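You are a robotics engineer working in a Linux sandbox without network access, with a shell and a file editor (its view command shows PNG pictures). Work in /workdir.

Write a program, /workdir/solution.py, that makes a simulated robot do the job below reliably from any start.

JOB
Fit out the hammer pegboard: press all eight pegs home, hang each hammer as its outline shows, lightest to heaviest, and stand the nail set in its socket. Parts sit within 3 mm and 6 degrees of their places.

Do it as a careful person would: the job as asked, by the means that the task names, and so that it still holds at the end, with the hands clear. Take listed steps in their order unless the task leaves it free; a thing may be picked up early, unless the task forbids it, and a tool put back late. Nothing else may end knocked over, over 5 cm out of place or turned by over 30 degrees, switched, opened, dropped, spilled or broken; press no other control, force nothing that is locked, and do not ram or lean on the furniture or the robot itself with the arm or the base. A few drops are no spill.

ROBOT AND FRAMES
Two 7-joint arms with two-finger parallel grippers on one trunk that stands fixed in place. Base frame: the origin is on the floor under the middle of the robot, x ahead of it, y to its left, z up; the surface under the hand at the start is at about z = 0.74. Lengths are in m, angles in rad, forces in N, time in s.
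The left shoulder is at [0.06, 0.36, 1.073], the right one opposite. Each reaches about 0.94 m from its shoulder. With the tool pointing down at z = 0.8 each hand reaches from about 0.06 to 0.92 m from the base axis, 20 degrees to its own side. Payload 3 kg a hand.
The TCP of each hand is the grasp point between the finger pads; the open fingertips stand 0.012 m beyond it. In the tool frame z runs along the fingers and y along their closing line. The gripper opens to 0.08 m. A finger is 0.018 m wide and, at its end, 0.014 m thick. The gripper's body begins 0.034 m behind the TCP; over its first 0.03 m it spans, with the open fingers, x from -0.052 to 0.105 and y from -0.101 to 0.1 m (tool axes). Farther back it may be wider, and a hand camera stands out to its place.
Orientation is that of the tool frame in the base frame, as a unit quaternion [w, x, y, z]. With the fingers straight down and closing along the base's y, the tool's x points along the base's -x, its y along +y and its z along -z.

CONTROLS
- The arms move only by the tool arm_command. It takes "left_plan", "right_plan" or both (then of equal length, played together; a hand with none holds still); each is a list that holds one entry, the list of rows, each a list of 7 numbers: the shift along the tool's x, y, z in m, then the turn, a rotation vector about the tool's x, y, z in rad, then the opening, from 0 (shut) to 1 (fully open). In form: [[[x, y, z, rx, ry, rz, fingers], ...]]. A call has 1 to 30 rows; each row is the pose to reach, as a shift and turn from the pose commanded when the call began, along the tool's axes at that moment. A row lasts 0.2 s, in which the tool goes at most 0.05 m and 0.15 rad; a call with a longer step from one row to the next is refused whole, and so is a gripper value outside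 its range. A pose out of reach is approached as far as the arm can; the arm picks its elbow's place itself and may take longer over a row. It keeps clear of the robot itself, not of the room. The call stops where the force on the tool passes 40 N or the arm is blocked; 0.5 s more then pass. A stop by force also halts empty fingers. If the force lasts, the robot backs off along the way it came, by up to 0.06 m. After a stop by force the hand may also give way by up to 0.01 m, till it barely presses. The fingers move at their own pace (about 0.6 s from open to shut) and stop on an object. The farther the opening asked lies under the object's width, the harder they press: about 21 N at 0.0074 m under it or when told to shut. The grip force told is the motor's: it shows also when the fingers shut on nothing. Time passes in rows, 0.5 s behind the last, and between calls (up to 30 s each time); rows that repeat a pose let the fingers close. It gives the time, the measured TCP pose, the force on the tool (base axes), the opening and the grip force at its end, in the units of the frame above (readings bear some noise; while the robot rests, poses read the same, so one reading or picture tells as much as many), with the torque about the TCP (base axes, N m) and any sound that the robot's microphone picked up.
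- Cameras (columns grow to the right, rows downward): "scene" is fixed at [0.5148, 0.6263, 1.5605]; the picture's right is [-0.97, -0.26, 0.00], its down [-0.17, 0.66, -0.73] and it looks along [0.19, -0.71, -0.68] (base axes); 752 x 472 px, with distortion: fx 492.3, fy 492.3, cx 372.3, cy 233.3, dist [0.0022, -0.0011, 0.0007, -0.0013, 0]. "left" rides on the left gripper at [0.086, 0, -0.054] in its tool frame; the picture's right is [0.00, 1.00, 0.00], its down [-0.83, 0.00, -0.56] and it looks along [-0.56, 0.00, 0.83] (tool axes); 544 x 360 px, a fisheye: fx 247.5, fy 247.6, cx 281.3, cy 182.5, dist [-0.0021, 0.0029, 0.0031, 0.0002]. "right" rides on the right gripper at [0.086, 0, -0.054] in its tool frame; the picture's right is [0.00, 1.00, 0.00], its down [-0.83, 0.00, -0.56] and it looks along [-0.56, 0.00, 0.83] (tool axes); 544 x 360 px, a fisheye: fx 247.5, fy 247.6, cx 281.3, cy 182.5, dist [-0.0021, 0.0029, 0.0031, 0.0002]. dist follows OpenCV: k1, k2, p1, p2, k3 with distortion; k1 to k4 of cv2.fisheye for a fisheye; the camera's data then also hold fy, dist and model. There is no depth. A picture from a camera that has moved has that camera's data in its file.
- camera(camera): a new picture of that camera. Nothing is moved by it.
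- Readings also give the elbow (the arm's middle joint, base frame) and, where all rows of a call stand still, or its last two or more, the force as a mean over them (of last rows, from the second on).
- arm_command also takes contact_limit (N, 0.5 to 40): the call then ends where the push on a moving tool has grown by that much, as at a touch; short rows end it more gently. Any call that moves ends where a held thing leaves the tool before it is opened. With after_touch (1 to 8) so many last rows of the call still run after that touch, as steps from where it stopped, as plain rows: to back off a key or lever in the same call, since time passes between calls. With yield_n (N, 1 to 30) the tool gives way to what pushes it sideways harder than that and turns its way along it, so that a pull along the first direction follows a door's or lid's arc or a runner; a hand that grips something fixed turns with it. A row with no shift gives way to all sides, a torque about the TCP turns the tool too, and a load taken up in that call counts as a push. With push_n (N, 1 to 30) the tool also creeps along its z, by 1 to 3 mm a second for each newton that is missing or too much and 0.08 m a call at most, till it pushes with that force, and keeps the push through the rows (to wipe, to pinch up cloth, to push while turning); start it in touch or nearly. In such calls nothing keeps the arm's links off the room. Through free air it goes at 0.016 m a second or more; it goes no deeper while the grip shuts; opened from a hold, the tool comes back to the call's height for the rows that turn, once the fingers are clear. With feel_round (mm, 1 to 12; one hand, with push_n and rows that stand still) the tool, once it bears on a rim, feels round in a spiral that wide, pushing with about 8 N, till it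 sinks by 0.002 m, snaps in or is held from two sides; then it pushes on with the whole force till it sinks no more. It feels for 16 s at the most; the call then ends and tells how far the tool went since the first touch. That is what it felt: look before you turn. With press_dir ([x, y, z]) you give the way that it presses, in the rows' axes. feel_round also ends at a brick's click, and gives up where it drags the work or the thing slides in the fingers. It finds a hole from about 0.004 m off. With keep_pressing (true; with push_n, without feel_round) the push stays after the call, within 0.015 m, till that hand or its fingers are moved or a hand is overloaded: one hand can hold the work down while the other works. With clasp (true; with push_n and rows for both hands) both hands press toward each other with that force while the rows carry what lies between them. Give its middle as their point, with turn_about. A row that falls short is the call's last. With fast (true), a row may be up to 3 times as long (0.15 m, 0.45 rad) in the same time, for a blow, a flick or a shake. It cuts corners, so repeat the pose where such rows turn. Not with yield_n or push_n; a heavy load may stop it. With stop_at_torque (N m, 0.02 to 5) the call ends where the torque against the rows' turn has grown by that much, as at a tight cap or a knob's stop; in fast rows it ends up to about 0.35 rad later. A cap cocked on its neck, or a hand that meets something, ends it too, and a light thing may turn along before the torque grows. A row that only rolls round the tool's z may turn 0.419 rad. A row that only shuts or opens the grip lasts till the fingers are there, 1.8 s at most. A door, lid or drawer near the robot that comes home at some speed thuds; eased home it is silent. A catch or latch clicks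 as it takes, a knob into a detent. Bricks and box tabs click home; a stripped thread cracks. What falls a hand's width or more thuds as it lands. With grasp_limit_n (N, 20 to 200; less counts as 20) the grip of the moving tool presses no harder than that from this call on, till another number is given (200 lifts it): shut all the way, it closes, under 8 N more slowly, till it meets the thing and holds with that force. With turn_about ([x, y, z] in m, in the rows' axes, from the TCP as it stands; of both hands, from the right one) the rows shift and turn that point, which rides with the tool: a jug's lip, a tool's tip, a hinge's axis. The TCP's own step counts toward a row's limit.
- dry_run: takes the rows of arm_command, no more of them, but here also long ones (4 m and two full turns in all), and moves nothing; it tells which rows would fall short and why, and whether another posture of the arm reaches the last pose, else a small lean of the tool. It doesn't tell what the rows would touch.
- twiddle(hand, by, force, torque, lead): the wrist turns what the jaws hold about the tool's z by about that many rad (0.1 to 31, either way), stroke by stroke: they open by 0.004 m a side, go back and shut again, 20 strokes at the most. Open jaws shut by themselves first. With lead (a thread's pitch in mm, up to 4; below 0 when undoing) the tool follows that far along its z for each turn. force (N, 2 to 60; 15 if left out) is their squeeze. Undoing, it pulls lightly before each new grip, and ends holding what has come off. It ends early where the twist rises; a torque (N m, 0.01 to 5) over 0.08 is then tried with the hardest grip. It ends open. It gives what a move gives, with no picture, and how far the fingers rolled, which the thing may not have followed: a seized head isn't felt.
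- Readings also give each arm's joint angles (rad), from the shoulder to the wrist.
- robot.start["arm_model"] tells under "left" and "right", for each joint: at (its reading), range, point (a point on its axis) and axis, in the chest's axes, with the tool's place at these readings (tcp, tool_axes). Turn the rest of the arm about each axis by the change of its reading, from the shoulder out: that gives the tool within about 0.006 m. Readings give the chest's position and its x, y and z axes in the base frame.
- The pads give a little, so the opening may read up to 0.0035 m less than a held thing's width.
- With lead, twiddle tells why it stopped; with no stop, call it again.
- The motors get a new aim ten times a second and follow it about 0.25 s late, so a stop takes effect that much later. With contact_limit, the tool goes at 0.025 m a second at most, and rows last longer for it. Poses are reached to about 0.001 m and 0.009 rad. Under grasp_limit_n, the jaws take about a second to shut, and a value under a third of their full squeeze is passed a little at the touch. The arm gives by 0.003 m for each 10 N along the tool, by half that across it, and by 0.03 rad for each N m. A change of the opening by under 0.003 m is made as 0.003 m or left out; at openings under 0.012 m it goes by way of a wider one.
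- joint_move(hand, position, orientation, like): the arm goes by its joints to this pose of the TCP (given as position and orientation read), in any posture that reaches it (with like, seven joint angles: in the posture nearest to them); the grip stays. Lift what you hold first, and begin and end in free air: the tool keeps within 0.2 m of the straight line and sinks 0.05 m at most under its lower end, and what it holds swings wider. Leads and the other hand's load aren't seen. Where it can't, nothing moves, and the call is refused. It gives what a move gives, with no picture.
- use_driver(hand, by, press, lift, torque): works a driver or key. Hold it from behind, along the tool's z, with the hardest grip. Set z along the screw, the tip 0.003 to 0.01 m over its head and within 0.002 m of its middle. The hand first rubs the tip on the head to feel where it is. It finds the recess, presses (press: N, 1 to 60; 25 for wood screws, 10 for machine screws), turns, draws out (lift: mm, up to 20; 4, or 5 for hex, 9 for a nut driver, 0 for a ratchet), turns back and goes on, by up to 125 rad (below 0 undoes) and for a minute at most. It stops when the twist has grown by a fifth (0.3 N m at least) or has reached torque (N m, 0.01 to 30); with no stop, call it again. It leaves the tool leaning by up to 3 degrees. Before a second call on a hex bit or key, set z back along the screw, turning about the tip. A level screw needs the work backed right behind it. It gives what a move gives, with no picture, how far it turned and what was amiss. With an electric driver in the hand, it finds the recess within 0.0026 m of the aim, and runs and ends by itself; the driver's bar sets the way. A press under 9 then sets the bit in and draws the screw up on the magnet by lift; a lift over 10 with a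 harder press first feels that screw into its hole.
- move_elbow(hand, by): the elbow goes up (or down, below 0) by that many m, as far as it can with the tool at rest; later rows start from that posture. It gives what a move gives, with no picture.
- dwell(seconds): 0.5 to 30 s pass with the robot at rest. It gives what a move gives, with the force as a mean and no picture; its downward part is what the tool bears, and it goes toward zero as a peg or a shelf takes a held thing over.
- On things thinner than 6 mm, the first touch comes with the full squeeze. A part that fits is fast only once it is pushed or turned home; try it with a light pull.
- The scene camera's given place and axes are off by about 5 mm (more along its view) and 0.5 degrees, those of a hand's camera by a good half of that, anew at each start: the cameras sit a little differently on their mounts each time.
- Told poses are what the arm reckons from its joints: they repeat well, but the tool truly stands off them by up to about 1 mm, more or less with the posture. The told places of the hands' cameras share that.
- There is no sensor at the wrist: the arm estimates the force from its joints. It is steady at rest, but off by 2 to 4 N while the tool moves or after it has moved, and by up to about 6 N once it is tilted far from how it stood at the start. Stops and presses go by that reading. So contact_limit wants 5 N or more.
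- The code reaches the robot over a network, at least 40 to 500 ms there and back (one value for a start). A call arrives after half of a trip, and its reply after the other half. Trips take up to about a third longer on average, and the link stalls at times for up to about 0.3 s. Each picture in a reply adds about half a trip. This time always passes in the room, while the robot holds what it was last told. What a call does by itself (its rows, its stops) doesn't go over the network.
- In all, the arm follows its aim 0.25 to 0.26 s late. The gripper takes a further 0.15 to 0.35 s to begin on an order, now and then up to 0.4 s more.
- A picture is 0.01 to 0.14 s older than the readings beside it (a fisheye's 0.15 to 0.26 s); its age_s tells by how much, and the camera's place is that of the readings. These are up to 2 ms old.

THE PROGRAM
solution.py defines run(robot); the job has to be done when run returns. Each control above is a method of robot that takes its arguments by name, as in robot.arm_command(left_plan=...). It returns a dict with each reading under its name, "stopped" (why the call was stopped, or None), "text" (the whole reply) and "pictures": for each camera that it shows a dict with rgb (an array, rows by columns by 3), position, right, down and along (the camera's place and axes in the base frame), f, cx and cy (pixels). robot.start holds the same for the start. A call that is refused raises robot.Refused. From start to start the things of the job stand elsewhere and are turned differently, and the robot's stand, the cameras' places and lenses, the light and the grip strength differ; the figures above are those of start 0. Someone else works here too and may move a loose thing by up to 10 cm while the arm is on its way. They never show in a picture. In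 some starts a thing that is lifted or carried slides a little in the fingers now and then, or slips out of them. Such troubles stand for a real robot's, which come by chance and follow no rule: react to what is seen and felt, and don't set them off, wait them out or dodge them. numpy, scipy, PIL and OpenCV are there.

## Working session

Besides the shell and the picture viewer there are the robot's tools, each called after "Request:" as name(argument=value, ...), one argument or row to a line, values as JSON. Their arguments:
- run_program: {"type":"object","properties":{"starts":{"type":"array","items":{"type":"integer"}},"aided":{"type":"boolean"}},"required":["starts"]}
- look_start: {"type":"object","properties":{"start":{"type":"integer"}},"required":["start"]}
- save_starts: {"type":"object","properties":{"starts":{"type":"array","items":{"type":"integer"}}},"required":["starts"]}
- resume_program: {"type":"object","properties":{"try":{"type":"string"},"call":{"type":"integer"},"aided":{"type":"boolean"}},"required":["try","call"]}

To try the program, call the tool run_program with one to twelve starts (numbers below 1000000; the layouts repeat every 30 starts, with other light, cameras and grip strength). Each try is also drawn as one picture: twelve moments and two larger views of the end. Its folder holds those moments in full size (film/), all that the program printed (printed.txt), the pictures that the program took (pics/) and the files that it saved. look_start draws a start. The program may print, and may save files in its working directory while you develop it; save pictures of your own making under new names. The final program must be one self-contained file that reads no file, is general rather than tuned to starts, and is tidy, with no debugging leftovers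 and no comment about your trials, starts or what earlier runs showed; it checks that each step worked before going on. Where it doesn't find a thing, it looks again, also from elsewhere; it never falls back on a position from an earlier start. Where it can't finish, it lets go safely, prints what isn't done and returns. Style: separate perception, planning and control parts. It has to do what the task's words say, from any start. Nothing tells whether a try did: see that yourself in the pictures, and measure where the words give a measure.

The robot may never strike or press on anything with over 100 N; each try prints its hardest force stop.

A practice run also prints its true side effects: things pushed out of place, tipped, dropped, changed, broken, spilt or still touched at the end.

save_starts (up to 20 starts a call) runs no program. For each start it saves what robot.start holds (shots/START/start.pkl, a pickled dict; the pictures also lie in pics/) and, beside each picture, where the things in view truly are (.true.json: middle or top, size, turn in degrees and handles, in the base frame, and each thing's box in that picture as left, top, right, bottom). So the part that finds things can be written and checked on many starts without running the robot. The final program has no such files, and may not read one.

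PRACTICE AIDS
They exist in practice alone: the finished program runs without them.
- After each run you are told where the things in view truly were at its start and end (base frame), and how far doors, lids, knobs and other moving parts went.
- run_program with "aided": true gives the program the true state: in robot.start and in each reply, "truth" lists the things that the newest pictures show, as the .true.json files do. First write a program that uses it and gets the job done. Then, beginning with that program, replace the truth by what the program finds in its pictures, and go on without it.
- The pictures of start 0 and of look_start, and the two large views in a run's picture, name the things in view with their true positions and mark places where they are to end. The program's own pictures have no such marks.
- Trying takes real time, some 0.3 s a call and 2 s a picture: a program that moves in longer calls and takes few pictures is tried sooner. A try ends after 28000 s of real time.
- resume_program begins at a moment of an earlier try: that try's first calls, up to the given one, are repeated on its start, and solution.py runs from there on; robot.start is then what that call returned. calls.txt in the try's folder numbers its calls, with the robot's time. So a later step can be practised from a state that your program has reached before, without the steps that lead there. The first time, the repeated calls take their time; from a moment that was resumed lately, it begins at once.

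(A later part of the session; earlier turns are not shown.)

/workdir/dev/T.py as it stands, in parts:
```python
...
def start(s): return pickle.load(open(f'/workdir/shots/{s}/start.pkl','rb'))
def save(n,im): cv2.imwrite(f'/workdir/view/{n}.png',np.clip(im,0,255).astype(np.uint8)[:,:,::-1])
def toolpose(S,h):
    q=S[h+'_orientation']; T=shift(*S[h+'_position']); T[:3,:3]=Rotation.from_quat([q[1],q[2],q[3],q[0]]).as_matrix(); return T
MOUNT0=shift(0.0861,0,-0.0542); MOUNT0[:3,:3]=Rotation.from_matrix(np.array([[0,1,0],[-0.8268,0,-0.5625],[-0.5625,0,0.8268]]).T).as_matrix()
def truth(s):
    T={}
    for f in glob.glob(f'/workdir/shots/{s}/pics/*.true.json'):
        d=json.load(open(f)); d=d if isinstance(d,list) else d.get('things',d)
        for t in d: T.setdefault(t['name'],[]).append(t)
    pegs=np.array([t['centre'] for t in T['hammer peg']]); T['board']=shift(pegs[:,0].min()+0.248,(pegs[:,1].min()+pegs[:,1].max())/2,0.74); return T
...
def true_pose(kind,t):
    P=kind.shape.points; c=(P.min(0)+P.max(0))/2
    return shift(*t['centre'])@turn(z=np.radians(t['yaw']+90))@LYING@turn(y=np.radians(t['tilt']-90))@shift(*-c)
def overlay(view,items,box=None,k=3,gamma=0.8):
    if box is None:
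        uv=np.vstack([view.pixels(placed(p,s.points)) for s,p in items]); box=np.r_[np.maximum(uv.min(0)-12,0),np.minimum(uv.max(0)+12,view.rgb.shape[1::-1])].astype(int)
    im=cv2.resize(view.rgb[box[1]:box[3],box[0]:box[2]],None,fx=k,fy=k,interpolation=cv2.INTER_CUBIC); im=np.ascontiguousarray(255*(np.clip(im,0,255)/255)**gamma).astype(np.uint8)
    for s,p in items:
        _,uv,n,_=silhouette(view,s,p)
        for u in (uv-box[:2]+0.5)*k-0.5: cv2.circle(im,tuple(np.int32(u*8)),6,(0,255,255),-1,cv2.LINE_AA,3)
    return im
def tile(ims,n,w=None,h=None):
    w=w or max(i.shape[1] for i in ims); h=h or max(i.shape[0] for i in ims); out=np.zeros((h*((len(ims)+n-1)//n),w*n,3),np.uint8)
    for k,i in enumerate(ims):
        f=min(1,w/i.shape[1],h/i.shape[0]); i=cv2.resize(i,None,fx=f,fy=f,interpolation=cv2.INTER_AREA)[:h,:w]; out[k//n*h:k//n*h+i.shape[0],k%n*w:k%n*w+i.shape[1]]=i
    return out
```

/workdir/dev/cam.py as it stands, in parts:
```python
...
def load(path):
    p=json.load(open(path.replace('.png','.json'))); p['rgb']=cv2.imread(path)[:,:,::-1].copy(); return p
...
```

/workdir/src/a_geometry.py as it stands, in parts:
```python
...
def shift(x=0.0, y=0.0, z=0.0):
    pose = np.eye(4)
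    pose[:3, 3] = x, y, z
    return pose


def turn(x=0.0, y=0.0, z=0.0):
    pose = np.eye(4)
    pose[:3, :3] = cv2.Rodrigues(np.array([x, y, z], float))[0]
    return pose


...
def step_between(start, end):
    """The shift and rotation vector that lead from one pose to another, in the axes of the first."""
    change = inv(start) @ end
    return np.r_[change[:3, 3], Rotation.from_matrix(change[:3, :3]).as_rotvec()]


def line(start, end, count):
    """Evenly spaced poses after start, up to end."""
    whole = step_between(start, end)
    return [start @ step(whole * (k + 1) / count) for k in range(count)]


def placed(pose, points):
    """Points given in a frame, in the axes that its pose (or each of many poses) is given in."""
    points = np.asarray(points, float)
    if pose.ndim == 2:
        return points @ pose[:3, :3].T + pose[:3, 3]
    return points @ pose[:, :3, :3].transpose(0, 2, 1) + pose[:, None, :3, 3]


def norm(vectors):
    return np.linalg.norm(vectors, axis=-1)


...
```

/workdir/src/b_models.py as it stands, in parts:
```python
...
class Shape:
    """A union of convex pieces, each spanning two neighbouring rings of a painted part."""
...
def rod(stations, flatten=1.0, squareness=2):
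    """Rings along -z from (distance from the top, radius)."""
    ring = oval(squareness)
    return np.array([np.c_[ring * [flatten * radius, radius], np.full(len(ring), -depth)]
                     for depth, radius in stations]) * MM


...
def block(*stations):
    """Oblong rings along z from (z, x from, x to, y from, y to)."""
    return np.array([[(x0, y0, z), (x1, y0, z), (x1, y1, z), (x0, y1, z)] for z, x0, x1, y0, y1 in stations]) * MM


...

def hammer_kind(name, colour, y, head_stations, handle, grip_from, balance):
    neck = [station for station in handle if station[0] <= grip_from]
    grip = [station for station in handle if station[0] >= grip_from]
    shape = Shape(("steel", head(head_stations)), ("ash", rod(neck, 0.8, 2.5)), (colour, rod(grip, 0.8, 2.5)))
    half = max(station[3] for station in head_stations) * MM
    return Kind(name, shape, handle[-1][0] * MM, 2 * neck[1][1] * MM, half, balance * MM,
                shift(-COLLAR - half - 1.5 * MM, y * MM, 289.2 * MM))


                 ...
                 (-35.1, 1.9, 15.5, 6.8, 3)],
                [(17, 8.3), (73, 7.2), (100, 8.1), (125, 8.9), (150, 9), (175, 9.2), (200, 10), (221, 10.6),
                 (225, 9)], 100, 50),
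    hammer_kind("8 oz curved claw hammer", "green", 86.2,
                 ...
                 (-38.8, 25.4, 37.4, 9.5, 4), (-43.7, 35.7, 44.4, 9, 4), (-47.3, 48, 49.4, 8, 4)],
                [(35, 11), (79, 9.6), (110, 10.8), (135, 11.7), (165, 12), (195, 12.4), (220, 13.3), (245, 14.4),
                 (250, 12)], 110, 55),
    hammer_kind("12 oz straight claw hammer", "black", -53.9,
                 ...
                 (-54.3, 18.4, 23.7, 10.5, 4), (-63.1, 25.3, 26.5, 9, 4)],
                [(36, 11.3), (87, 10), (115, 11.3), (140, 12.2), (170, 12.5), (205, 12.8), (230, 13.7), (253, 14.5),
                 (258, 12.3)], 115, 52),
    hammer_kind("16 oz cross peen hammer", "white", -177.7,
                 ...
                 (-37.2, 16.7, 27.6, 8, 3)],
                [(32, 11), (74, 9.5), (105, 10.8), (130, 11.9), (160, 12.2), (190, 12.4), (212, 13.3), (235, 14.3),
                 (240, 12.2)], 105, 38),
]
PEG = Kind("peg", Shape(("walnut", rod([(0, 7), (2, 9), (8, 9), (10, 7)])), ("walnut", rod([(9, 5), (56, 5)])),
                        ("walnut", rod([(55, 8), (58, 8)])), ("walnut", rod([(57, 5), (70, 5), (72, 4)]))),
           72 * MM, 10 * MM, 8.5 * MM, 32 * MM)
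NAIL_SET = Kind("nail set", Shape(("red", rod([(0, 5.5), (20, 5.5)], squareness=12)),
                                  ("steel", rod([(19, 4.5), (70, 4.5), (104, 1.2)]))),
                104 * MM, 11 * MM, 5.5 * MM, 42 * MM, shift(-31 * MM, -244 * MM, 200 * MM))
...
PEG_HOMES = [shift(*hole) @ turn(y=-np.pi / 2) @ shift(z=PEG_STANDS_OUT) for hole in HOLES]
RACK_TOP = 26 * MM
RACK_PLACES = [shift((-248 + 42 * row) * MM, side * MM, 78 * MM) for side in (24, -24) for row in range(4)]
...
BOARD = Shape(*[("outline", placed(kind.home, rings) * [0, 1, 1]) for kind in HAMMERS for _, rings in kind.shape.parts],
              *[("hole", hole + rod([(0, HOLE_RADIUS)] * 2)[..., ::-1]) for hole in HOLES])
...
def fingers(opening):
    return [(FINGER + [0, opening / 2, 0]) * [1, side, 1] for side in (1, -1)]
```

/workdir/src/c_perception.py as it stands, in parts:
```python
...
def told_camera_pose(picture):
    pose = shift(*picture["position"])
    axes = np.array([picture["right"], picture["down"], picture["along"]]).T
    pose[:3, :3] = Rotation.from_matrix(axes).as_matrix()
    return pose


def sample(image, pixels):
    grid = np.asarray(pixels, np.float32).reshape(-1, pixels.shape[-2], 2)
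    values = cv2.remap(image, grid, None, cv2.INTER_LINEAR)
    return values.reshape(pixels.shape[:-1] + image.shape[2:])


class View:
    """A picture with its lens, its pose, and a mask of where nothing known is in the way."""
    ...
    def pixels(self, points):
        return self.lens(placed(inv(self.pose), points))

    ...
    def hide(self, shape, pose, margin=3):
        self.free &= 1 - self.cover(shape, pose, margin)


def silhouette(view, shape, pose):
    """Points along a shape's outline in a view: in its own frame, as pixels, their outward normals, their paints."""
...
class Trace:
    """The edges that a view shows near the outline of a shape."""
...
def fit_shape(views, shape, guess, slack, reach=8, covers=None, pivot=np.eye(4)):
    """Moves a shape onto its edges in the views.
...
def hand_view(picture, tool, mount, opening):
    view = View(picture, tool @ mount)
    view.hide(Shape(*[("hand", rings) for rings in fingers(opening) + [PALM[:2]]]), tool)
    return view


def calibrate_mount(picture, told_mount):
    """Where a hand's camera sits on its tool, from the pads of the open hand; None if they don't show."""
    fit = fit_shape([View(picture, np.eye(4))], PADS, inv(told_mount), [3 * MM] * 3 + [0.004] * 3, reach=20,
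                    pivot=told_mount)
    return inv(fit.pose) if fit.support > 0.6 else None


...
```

View /workdir/view/a.png

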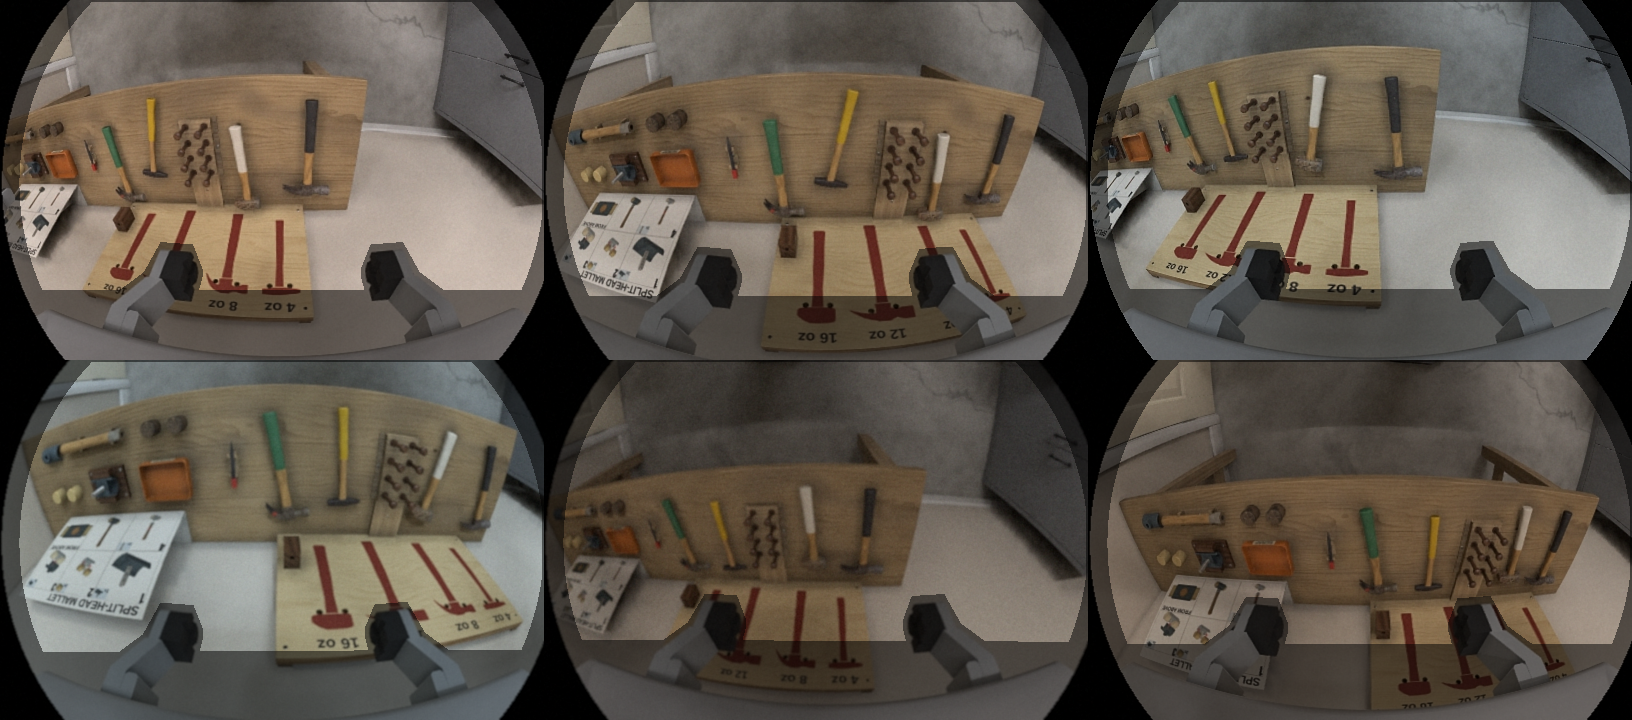

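```bash
cd /workdir/src; python - <<'E'
s=open('c_perception.py').read()
s=s.replace('''    view.hide(Shape(*[("hand", rings) for rings in fingers(opening) + [PALM[:2]]]), tool)
''','''    palm = [block((-34, -21, 21, y, y + 26), (-50, -24, 24, y, y + 26)) for y in range(-104, 104, 26)]
    view.hide(Shape(*[("hand", rings) for rings in fingers(opening) + palm]), tool)
''')
open('c_perception.py','w').write(s)
E
cd ../dev; cat >> T.py <<'E'
def logviews(run,s):
    S=start(s); M={h:calibrate_mount(S['pictures'][h],MOUNT0) for h in('left','right')}
    out=[]
    for tag,h,p,R,tr in pickle.load(open(f'/workdir/runs/{run}/log.pkl','rb')):
        v=View(p,told_camera_pose(p)) if h=='scene' else hand_view(p,toolpose(R,h),M[h],R[h+'_opening'])
        v.tag,v.hand,v.read,v.truth=tag,h,R,tr; v.tool=None if h=='scene' else toolpose(R,h); out.append(v)
    return out
KINDS=dict(zip(['yellow','green','black','white','nail'],HAMMERS+[NAIL_SET]))
E
cat > p3.py <<'E'
exec(open('T.py').read())
V=logviews('011_start3',3); ims=[]
for v in V[1:]:
    n=v.tag.split()[0]; k=KINDS[n]; t=[t for t in V[0].truth if n in t['name']][0]; g=true_pose(k,t)
    f=fit_shape([v],k.shape,g,[.001,.005,.005,.03,0.005,0],8); print(v.tag,(step_between(g,f.pose)*1000).round(1),round(f.support,2),round(f.visible,2))
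    if v.tag.split()[1:] in(['0','0.35'],['-1.0','0.1']): ims.append(overlay(v,[(k.shape,f.pose)],k=2.6))
save('a',tile(ims,4,480,460))
E
python p3.py
```

```text
black 0 0.0 [-0.3 -0.2  1.3 11.6  0.1  0. ] 0.8 0.48
black 0 0.35 [-0.1 -0.1  0.8 11.4  1.   0. ] 0.81 0.35
black 1.0 0.1 [-0.  -1.   0.2 12.4 -2.  -0. ] 0.74 0.85
black -1.0 0.1 [-0.2 -0.2  1.1 13.  -1.3 -0. ] 0.81 0.84
white 0 0.0 [-0.3 -0.  -0.9  7.7  1.5 -0. ] 0.79 0.43
white 0 0.35 [-0.8 -0.3 -0.8  7.8  4.5 -0. ] 0.69 0.32
white 1.0 0.1 [-1.2 -0.6 -0.9  4.3 -0.8 -0. ] 0.84 0.84
white -1.0 0.1 [ 0.5  1.2 -0.  -1.  -3.4 -0. ] 0.81 0.88
yellow 0 0.0 [-0.4  1.4  0.2 -1.6  1.9  0. ] 0.96 0.49
yellow 0 0.35 [-1.1  1.2 -0.9  1.8  4.1 -0. ] 0.94 0.37
yellow 1.0 0.1 [ 0.1  1.6  0.8 -2.7 -1.4 -0. ] 0.95 0.95
yellow -1.0 0.1 [-0.2  1.1  0.3 -0.2  1.2  0. ] 0.86 0.89
green 0 0.0 [-0.1  1.9  0.2  6.1 -0.8  0. ] 0.68 0.49
green 0 0.35 [-1.1  1.1  0.4  4.1  2.7  0. ] 0.64 0.36
green 1.0 0.1 [-0.1  1.7  1.  -0.2 -2.  -0. ] 0.76 0.87
green -1.0 0.1 [-0.7  1.5  0.8 -2.7  1.1  0. ] 0.76 0.62
nail 0 0.0 [ 0.1 -0.3 -1.2 -3.1 -0.1  0. ] 0.87 1.0
nail 0 0.35 [ 0.1 -0.2 -2.4  0.2 -0.3  0. ] 0.78 1.0
nail 1.0 0.1 [ 0.1 -0.3 -1.2 -2.5 -0.2  0. ] 0.91 1.0
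nail -1.0 0.1 [ 0.2 -0.  -1.6  2.9 -0.1  0. ] 0.82 1.0
```

View /workdir/view/a.png

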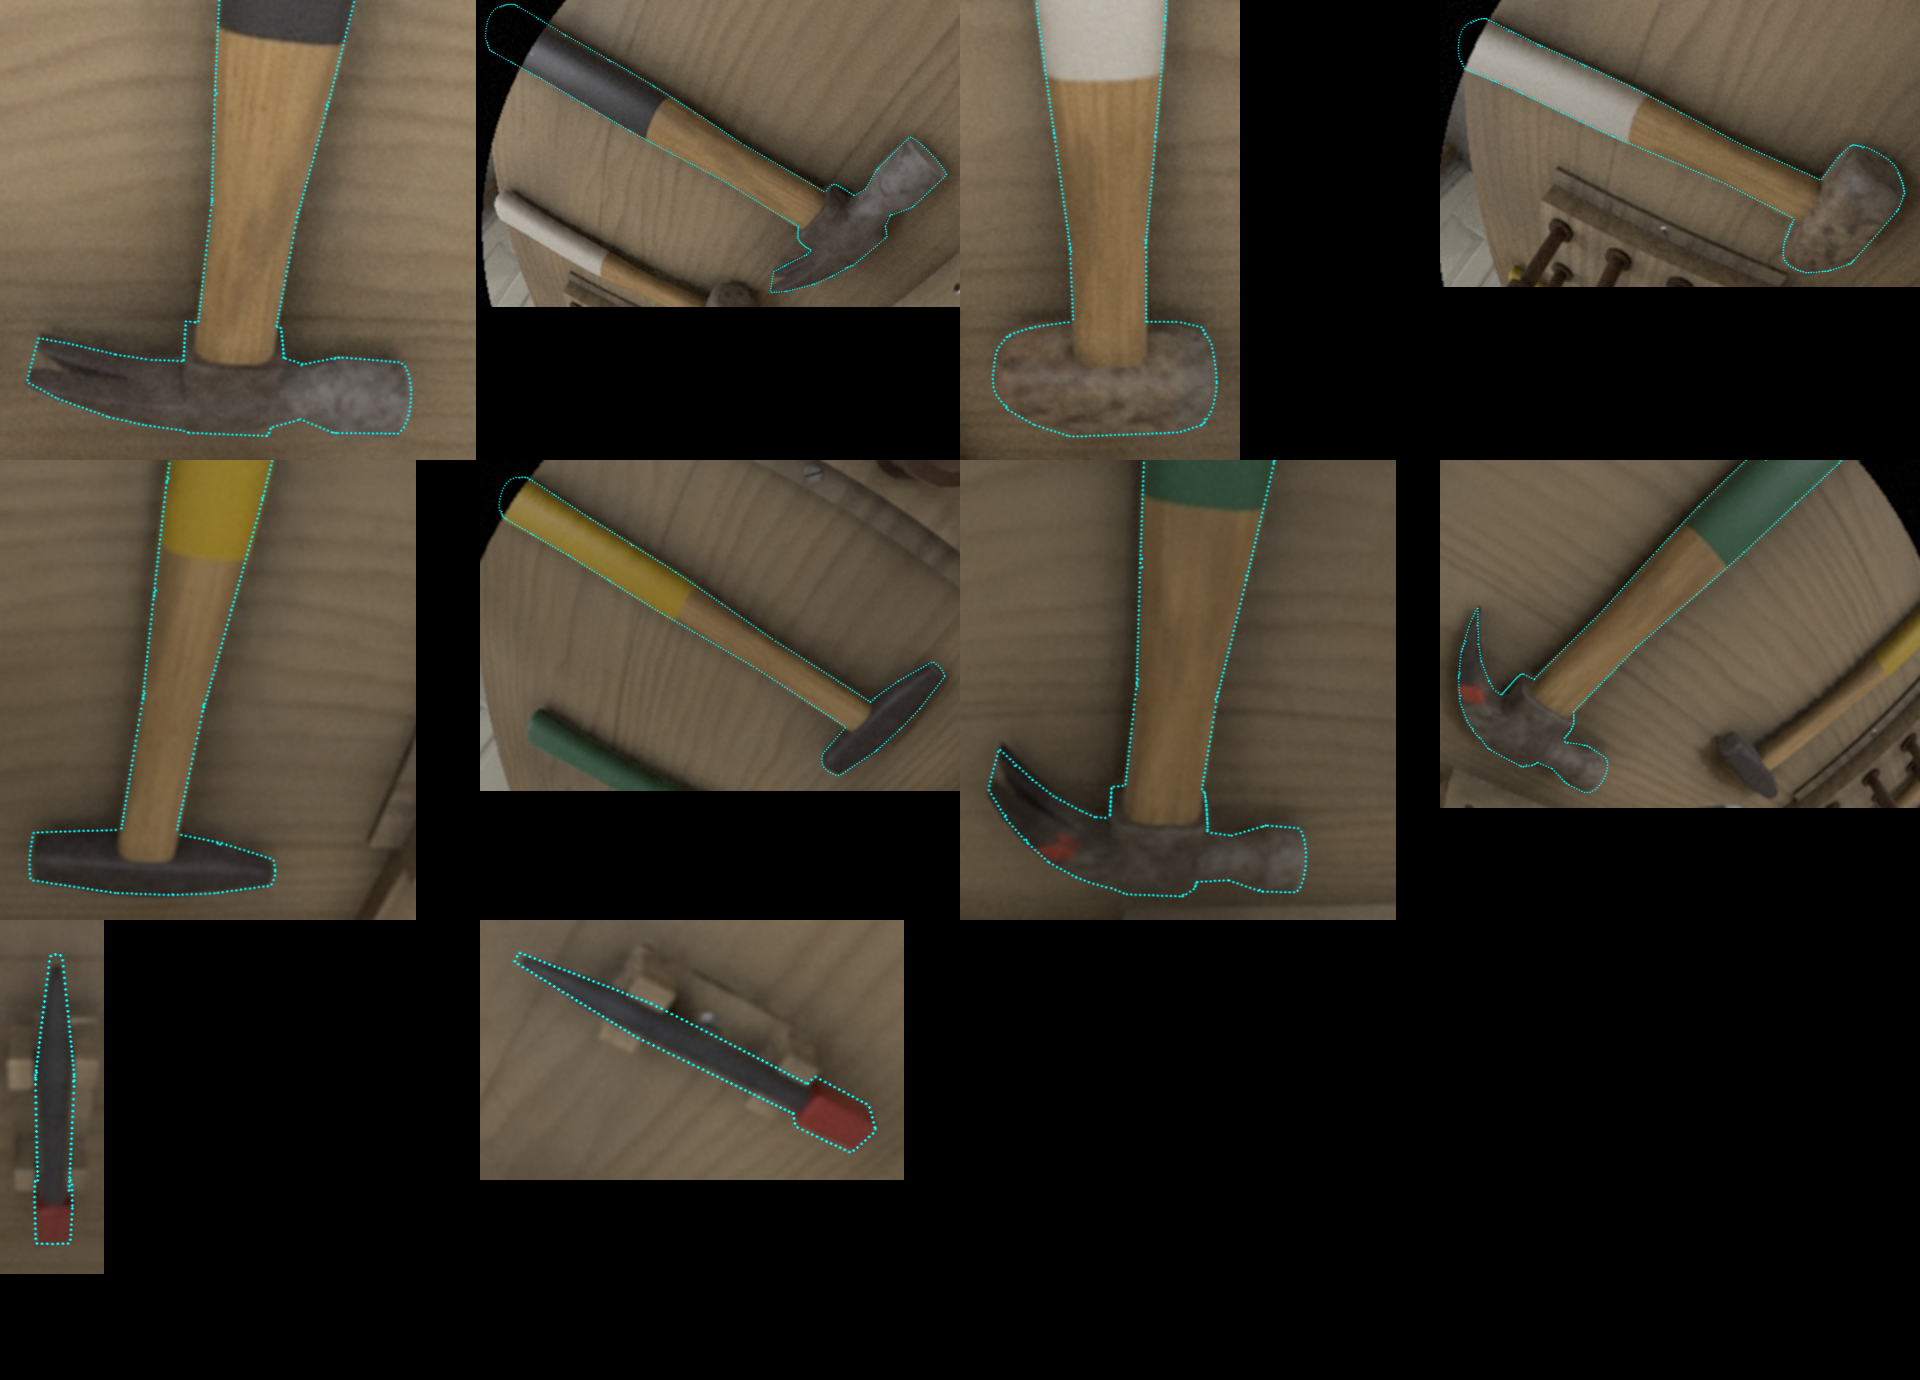

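```bash
cd /workdir/dev; cat >> T.py <<'E'
def ortho(v,frame,xr,yr,res,grid=0.01,gamma=0.8):
    # picture: columns along -y, rows along -x of the frame
    xs=np.arange(xr[1],xr[0],-res); ys=np.arange(yr[1],yr[0],-res); X,Y=np.meshgrid(xs,ys,indexing='ij'); P=placed(frame,np.stack([X,Y,0*X],-1))
    vs=v if isinstance(v,list) else [v]
    im=np.mean([cv2.remap(w.rgb,np.float32(w.pixels(P)),None,cv2.INTER_CUBIC) for w in vs],0); im=np.ascontiguousarray(255*(np.clip(im,0,255)/255)**gamma).astype(np.uint8)
    for t in np.arange(np.ceil(yr[0]/grid)*grid,yr[1],grid):
        u=int((yr[1]-t)/res); cv2.line(im,(u,0),(u,6),(0,0,255)); cv2.putText(im,f'{t*1000:.0f}',(u-10,16),0,0.33,(0,0,255))
    for t in np.arange(np.ceil(xr[0]/grid)*grid,xr[1],grid):
        u=int((xr[1]-t)/res); cv2.line(im,(0,u),(6,u),(0,0,255)); cv2.putText(im,f'{t*1000:.0f}',(8,u+3),0,0.33,(0,0,255))
    return im
E
cat > p4.py <<'E'
exec(open('T.py').read())
V=logviews('004_start0',0); B=shift(0.87,-0.065,0.74)
cams=pickle.load(open('startcams.pkl','rb'))
def sv(s,k):
    v=View(start(s)['pictures'][('left','right')[k]],cams[s][k]); return v
top=np.vstack([np.hstack([ortho(sv(s,0),truth(s)['board'],(-0.40,0.05),(0,0.55),0.001,0.05),ortho(sv(s,1),truth(s)['board'],(-0.40,0.05),(-0.95,0),0.001,0.05)]) for s in (7,16)])
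a=[ortho(V[10],B@shift(z=0.026),(-0.29,-0.02),(-0.08,0.08),0.0004),ortho(V[8],B@shift(z=0.016),(-0.25,-0.12),(-0.40,-0.34),0.0002),ortho(V[6],B@shift(z=0.137),(-0.07,0.01),(-0.28,-0.21),0.0002),ortho(V[1],B@shift(x=-0.05)@turn(y=-np.pi/2),(0.06,0.15),(-0.28,-0.21),0.0002)]
h=max(i.shape[0] for i in a); a=np.hstack([np.pad(i,((0,h-i.shape[0]),(0,0),(0,0))) for i in a]); w=max(a.shape[1],top.shape[1])
save('a',np.vstack([np.pad(i,((0,0),(0,w-i.shape[1]),(0,0))) for i in (top,a)]))
V=logviews('011_start3',3)
for v in V[1:]:
    n=v.tag.split()[0]; k=KINDS[n]; t=[t for t in V[0].truth if n in t['name']][0]; g=true_pose(k,t)
    f=fit_shape([v],k.shape,g,[.001,.005,.005,.03,0.005,0],8); d=np.arange(80,150,0.25) if n!='nail' else np.arange(8,30,0.25)
    c=sample(v.colour,v.pixels(placed(f.pose,np.c_[0*d-(9 if n not in('yellow','nail') else 6.5 if n=='yellow' else 5),0*d,-d]*MM))[None])[0]; print(n,d[norm(c[8:]-c[:-8]).argmax()+4],end='; ')
E
python p4.py
```

```text
black 129.75; black 129.25; black 129.5; black 129.5; white 140.5; white 136.25; white 119.25; white 121.25; yellow 140.25; yellow 132.25; yellow 113.75; yellow 113.75; green 125.5; green 125.75; green 125.5; green 125.25; nail 22.25; nail 22.25; nail 21.75; nail 22.25; 
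```

View /workdir/view/a.png

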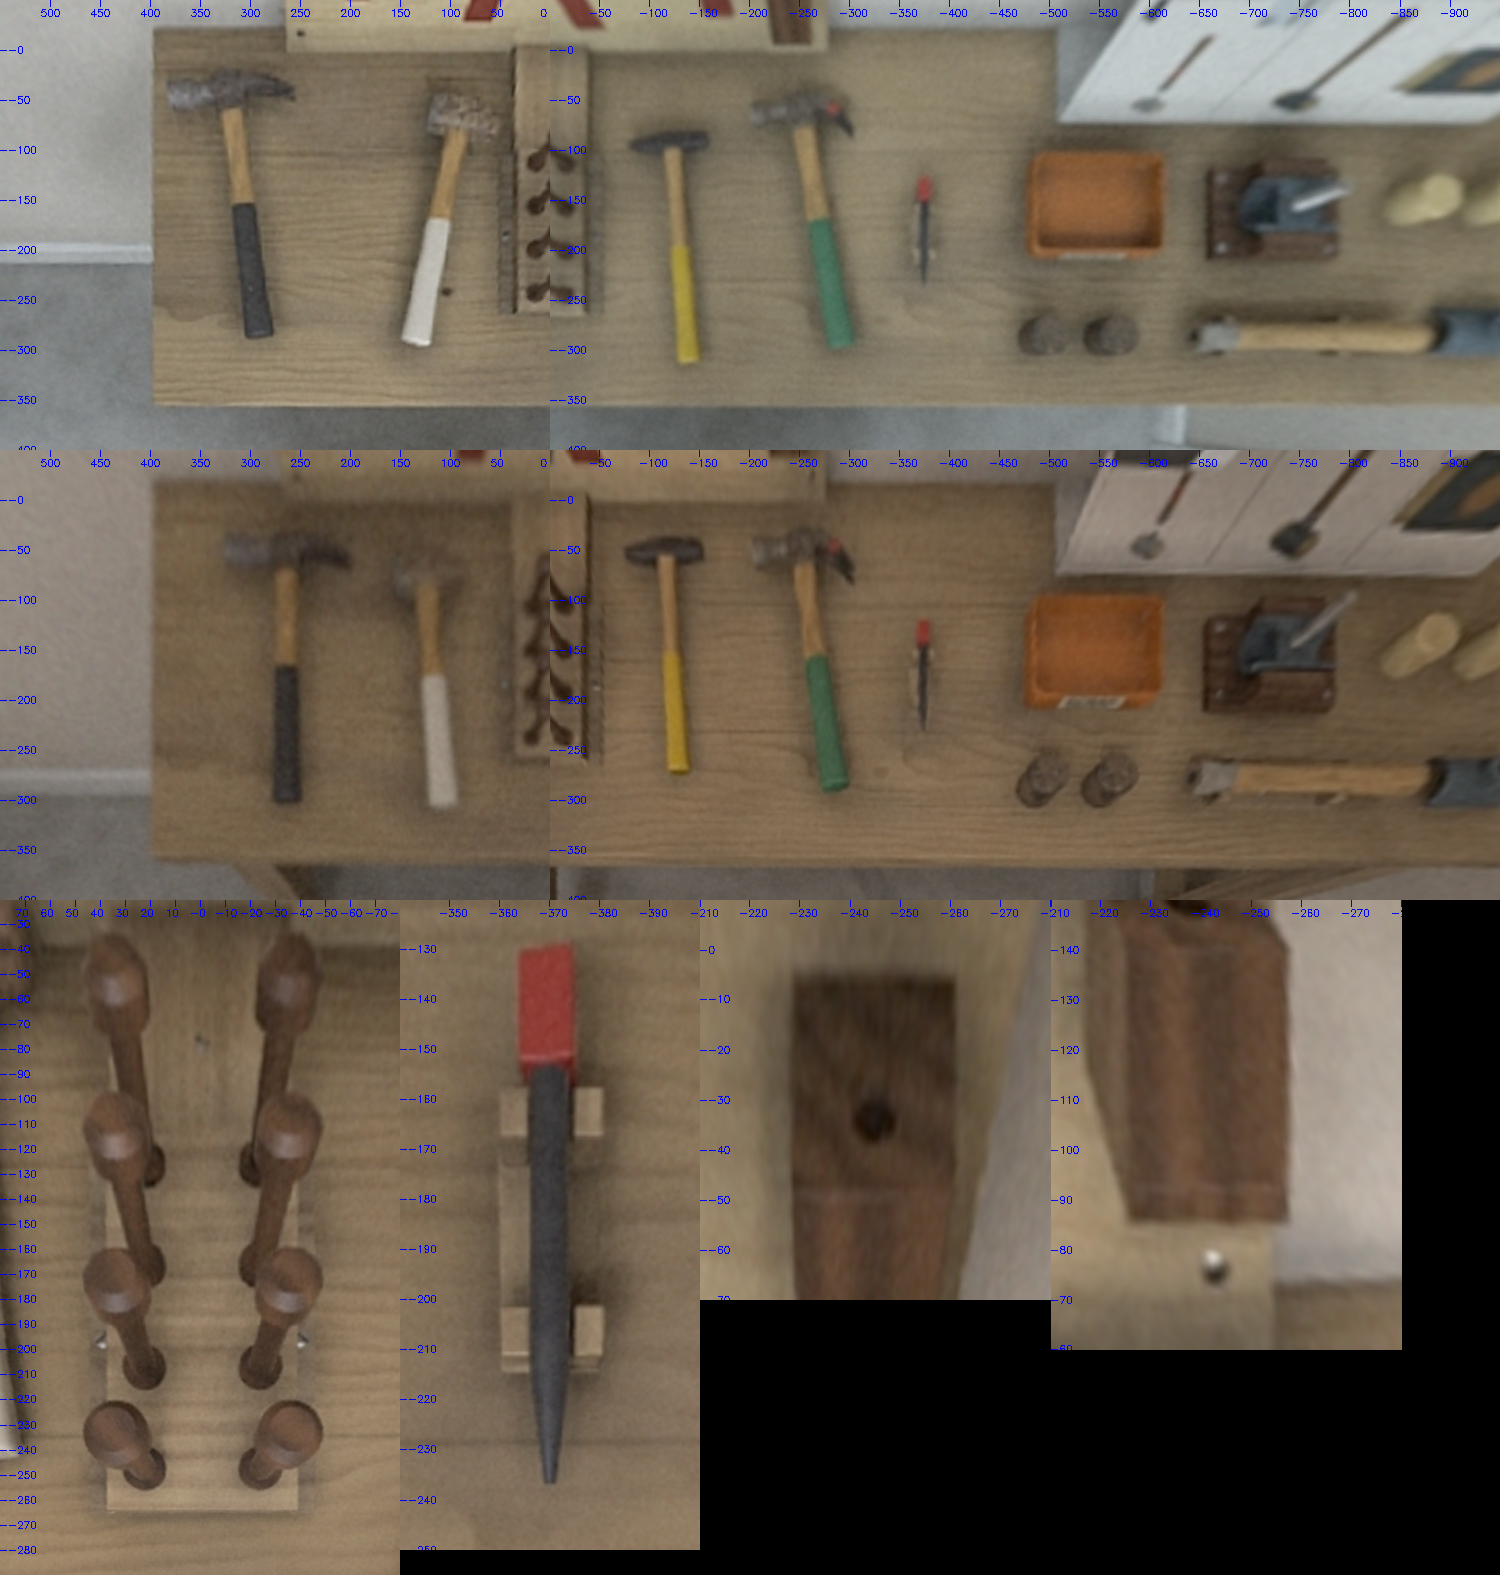

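```bash
cd /workdir/src; python - <<'E'
s=open('b_models.py').read()
s=s.replace('''def hammer_kind(name, colour, y, head_stations, handle, grip_from, balance):
    neck = [station for station in handle if station[0] <= grip_from]
    grip = [station for station in handle if station[0] >= grip_from]
''','''def hammer_kind(name, colour, y, head_stations, handle, balance):
    neck, grip = handle[:3], handle[2:]
''')
s=s.replace('''[(17, 8.3), (73, 7.2), (100, 8.1), (125, 8.9), (150, 9), (175, 9.2), (200, 10), (221, 10.6),
                 (225, 9)], 100, 50)''','''[(17, 8.3), (73, 7.2), (112.5, 8.6), (140, 9), (175, 9.2), (221, 10.6), (225, 9)], 50)''')
s=s.replace('''[(35, 11), (79, 9.6), (110, 10.8), (135, 11.7), (165, 12), (195, 12.4), (220, 13.3), (245, 14.4),
                 (250, 12)], 110, 55)''','''[(35, 11), (79, 9.6), (125, 11.5), (160, 12), (200, 12.4), (245, 14.4), (250, 12)], 55)''')
s=s.replace('''[(36, 11.3), (87, 10), (115, 11.3), (140, 12.2), (170, 12.5), (205, 12.8), (230, 13.7), (253, 14.5),
                 (258, 12.3)], 115, 52)''','''[(36, 11.3), (85, 10), (129, 11.9), (165, 12.4), (208, 12.8), (253, 14.5), (258, 12.3)], 52)''')
s=s.replace('''[(32, 11), (74, 9.5), (105, 10.8), (130, 11.9), (160, 12.2), (190, 12.4), (212, 13.3), (235, 14.3),
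                 (240, 12.2)], 105, 38)''','''[(32, 11), (74, 9.5), (120, 11.6), (155, 12.2), (192, 12.4), (235, 14.3), (240, 12.2)], 38)''')
s=s.replace('rod([(0, 5.5), (20, 5.5)], squareness=12)','rod([(0, 5.5), (22, 5.5)], squareness=12)').replace('rod([(19, 4.5), (70, 4.5), (104, 1.2)])','rod([(21, 4), (75, 4), (104, 1.1)])').replace('RACK_TOP = 26','RACK_TOP = 20')
open('b_models.py','w').write(s)
E
cd ../dev; ls ../runs/006_start0/pics | head -40; cat > p5.py <<'E'
exec(open('T.py').read())
import cam
from scipy.optimize import least_squares
C,H=pickle.load(open('boardcams.pkl','rb')); B=shift(0.87,-0.065,0.74)
V=logviews('004_start0',0)
# socket: fit the block's sides in views placed by the board model
W=[]
for i in (0,1,2,3,5,6):
    v=V[i]; f=fit_shape([v],BOARD,B,[.003]*3+[.006]*3,6,pivot=inv(B)@v.pose); v.pose=B@inv(f.pose)@v.pose; W.append(v); print(i,f.support,f.visible)
x=np.array([-45,-260.5,-228.5,81,136.])
sh=lambda x:Shape(('w',block((x[3],x[0],0,x[1],x[2]),(x[4],x[0],0,x[1],x[2]))))
for reach in (4,3,2.5,2.5):
    tr=[Trace(v,sh(x),B,reach) for v in W]; lo=np.array([x[0],x[1],x[3]])*MM; hi=np.array([0,x[2],x[4]])*MM
    def res(y):
        l=np.array([y[0],y[1],y[3]])*MM; h=np.array([0,y[2],y[4]])*MM
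        return np.concatenate([((t.view.pixels(placed(B,l+(t.points-lo)/(hi-lo)*(h-l)))-t.found)*t.normals).sum(1)*t.strength for t in tr])
    x=least_squares(res,x,loss='cauchy',f_scale=0.4).x; print(x)
ims=[overlay(v,[(sh(x),B)],k=5) for v in (W[1],W[5])]+[ortho(v,B@shift(z=x[4]*MM),(-0.06,0.01),(-0.28,-0.21),0.0002) for v in (W[1],W[4],W[5])]
for i in (9,11):
    v=V[i]; P=[fit_shape([v],PEG.shape,B@p,[.002]*3+[0.01,0.01,0],4) for p in RACK_PLACES]; print([round(f.support,2) for f in P],np.mean([step_between(B@p,f.pose) for f,p in zip(P,RACK_PLACES)],0)); ims.append(overlay(v,[(PEG.shape,f.pose) for f in P],k=3))
fs=sorted(glob.glob('../runs/006_start0/pics/*right.png'))
ims+=[cv2.resize(cam.load(f)['rgb'][140:360,190:370],None,fx=2.6,fy=2.6,interpolation=cv2.INTER_CUBIC) for f in fs[1:4]]
save('a',tile(ims,5,400,580))
E
python p5.py
```

```text
000_left.json
000_left.png
000_right.json
000_right.png
000_scene.json
000_scene.png
005_right.json
005_right.png
009_right.json
009_right.png
012_right.json
012_right.png
014_right.json
014_right.png
017_right.json
017_right.png
020_right.json
020_right.png
023_right.json
023_right.png
031_right.json
031_right.png
035_right.json
035_right.png
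040_right.json
040_right.png
043_right.json
043_right.png
047_right.json
047_right.png
049_right.json
049_right.png
052_right.json
052_right.png
054_right.json
054_right.png
057_right.json
057_right.png
065_right.json
065_right.png
0 0.993880033493042 1.0
1 0.9959839582443237 1.0
2 0.9918932318687439 0.6647314949201741
3 0.9928816556930542 0.8280386740331491
5 0.9977924227714539 0.9626556016597511
6 1.0 0.28784266984505363
[ -44.6205 -261.0331 -227.5722   77.0216  134.5309]
[ -44.5263 -261.0674 -227.5828   76.9409  134.5114]
[ -44.5327 -261.0633 -227.583    76.9416  134.5174]
[ -44.5324 -261.0644 -227.5832   76.9422  134.5155]
[0.73, 0.76, 0.7, 0.66, 0.59, 0.73, 0.77, 0.67] [ 0.0009 -0.0012 -0.0011 -0.0002 -0.0012  0.    ]
[0.82, 0.77, 0.76, 0.64, 0.88, 0.79, 0.78, 0.78] [ 0.0004 -0.001  -0.0004 -0.0004 -0.001   0.    ]
```

View /workdir/view/a.png

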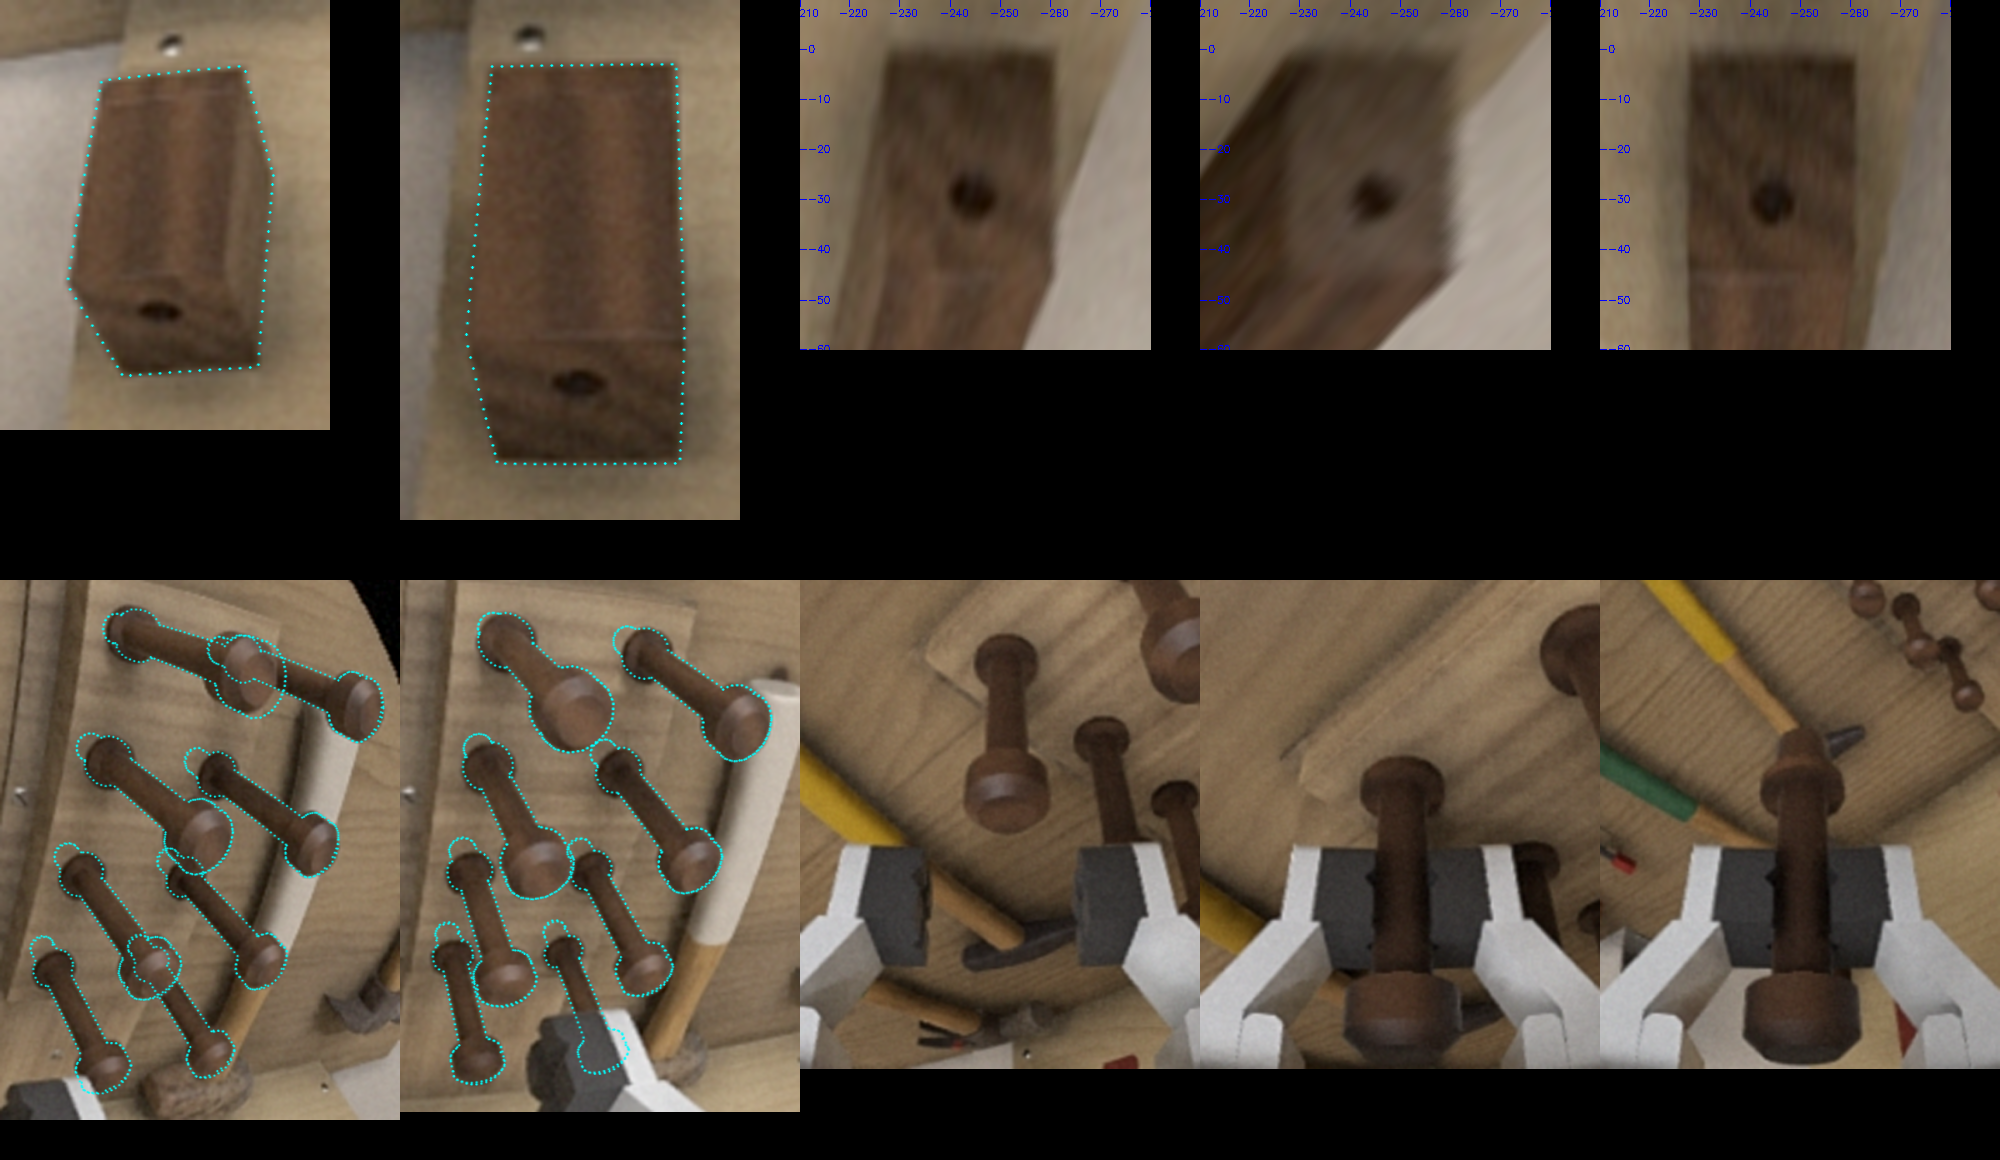

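```bash
cd /workdir/dev; cat > p6.py <<'E'
exec(open('T.py').read())
import cam
from scipy.optimize import minimize
B=shift(0.87,-0.065,0.74); V=logviews('004_start0',0); M=calibrate_mount(start(0)['pictures']['right'],MOUNT0)
fs=sorted(glob.glob('../runs/006_start0/pics/*right.png'))
def mk(x,ten):
    r0,c,k,rs,z1,rc,rt,zt,re=x
    p=[("w", rod([(0, r0), (c, 9), (k, 9)])), ("w", rod([(k-1, rs), (z1+1, rs)])),("w", rod([(z1, rc), (58, rc)]))]
    return Shape(*p,*[("w", rod([(57, rt), (zt, rt), (72, re)]))]*ten)
x=np.array([6,3,10,5,55,8,5,68,3.5])
items=[]
for i in (9,10,11):
    for j,p in enumerate(RACK_PLACES):
        if (i,j) in((11,4),(11,0),(11,5),(11,1),(9,5),(9,6),(10,0),(10,4)): items.append([V[i],0,B@p,[.002]*3+[0.01,0.01,0]])
for f in fs[3:5]:
    v=hand_view(cam.load(f),np.eye(4),M,0.017); items.append([v,1,shift(z=-0.029)@turn(x=np.pi),[.002,.001,.003,0.01,0.02,0]])
for it in range(3):
    for t in items:
        f=fit_shape([t[0]],mk(x,t[1]),t[2],t[3],4); t[2]=f.pose
    edges=[Trace(t[0],mk(x,t[1]),t[2],2.5) for t in items]
    def cost(y):
        c=0
        for t,e in zip(items,edges):
            _,uv,n,_=silhouette(t[0],mk(y,t[1]),t[2]); d=e.found[:,None]-uv; k=norm(d).argmin(1); d=d[np.arange(len(k)),k]; r=(d*n[k]).sum(1)
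            c+=(1+2*t[1])*(e.strength*np.log1p((r/0.5)**2)).sum()
        return c
    r=minimize(cost,x,method='Nelder-Mead',options=dict(maxfev=250,initial_simplex=np.vstack([x,x+np.eye(9)*0.6]))); x=r.x; print(x.round(1),r.fun)
print(items[-1][2][:3,3],items[-2][2][:3,3])
save('a',tile([overlay(t[0],[(mk(x,t[1]),t[2])],k=4) for t in items[:2]+items[-3:]],5))
cams=pickle.load(open('startcams.pkl','rb')); D={}
LOG=np.array([[1/3,1/3,1/3],[1,-1,0],[0.5,0.5,-1]])
for s in range(30):
    T=truth(s)
    for k,h in enumerate(('left','right')):
        v=View(start(s)['pictures'][h],cams[s][k]); g=lambda P:np.log(sample(v.rgb,v.pixels(P)[None])[0]+5)@LOG.T
        X,Y=np.meshgrid(np.arange(-0.34,-0.01,0.01),np.arange(-0.45,0.39,0.01)); P=placed(T['board'],np.c_[X.ravel(),Y.ravel(),0*X.ravel()]); c=g(P); ok=sample(v.free,v.pixels(P)[None])[0]>0; tab=np.median(c[ok],0); D.setdefault('table abs',[]).append(tab); D.setdefault('table',[]).extend(c[ok][::37]-tab)
        for n,K in KINDS.items():
            t=[T[m][0] for m in T if n in m][0]; p=true_pose(K,t)
            if n=='nail': parts={'red':[(-4,0,-d) for d in (8,12)],'nsteel':[(-3,0,-d) for d in (35,50)]}
            else: L=K.length*1000; parts={n:[(-5,0,-d) for d in np.linspace(L/2+10,L-10,6)],'ash':[(-5,0,-d) for d in (55,70,85,100)],n+' head':[(-5,y,-11) for y in(-20,-10,0,10,20)]}
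            for m,q in parts.items(): D.setdefault(m,[]).extend(g(placed(p,np.array(q)*MM))-tab)
        D.setdefault('walnut',[]).extend(g(np.array([placed(T['board']@p,(0,0,-d)) for p in RACK_PLACES for d in (0.005,0.03)]))-tab)
for m,c in D.items(): c=np.array(c); print(m,np.median(c,0).round(2),(1.48*np.median(np.abs(c-np.median(c,0)),0)).round(3),np.percentile(c,[3,97],axis=0).T.round(2).tolist())
E
python p6.py
```

```text
[ 6.1  3.   9.9  4.9 55.9  8.6  5.5 68.6  2.7] 941.8364716443743
[ 6.1  3.  10.   4.9 56.1  8.7  5.5 69.   2.5] 893.0323483654971
[ 5.9  3.  10.1  4.8 54.8  8.8  5.4 70.3  3.1] 725.6341251664253
[ 0.002  -0.0002 -0.0268] [ 0.0021 -0.0002 -0.027 ]
table abs [4.52 0.2  0.4 ] [0.132 0.032 0.043] [[4.3, 4.7], [0.12, 0.24], [0.29, 0.48]]
table [ 0.01 -0.   -0.  ] [0.134 0.015 0.031] [[-0.62, 0.2], [-0.1, 0.08], [-0.23, 0.18]]
yellow [0.04 0.04 0.86] [0.041 0.013 0.087] [[-0.05, 0.13], [0.02, 0.07], [0.73, 1.0]]
ash [0.09 0.08 0.19] [0.05  0.011 0.027] [[-0.01, 0.18], [0.06, 0.1], [0.14, 0.24]]
yellow head [-0.68 -0.04 -0.22] [0.077 0.033 0.045] [[-0.83, -0.56], [-0.09, 0.02], [-0.28, -0.09]]
green [-0.27 -0.57 -0.26] [0.036 0.026 0.017] [[-0.34, -0.19], [-0.61, -0.5], [-0.29, -0.22]]
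green head [-0.34 -0.04 -0.14] [0.078 0.019 0.024] [[-0.49, -0.19], [-0.07, -0.0], [-0.18, -0.08]]
black [-0.62 -0.12 -0.3 ] [0.054 0.018 0.025] [[-0.71, -0.5], [-0.15, -0.08], [-0.35, -0.25]]
black head [-0.35 -0.05 -0.2 ] [0.055 0.017 0.02 ] [[-0.47, -0.24], [-0.08, -0.01], [-0.24, -0.16]]
white [ 0.58 -0.12 -0.26] [0.034 0.006 0.011] [[0.53, 0.65], [-0.14, -0.11], [-0.27, -0.24]]
white head [-0.2   0.01 -0.03] [0.104 0.027 0.03 ] [[-0.36, -0.02], [-0.06, 0.06], [-0.15, 0.02]]
red [-0.31  0.67  0.25] [0.04  0.101 0.022] [[-0.41, -0.19], [0.54, 0.8], [0.2, 0.3]]
nsteel [-0.51 -0.04 -0.14] [0.202 0.03  0.083] [[-0.86, -0.24], [-0.11, 0.01], [-0.27, -0.05]]
walnut [-0.59  0.12  0.07] [0.288 0.032 0.099] [[-1.04, -0.32], [0.07, 0.2], [-0.03, 0.26]]
```

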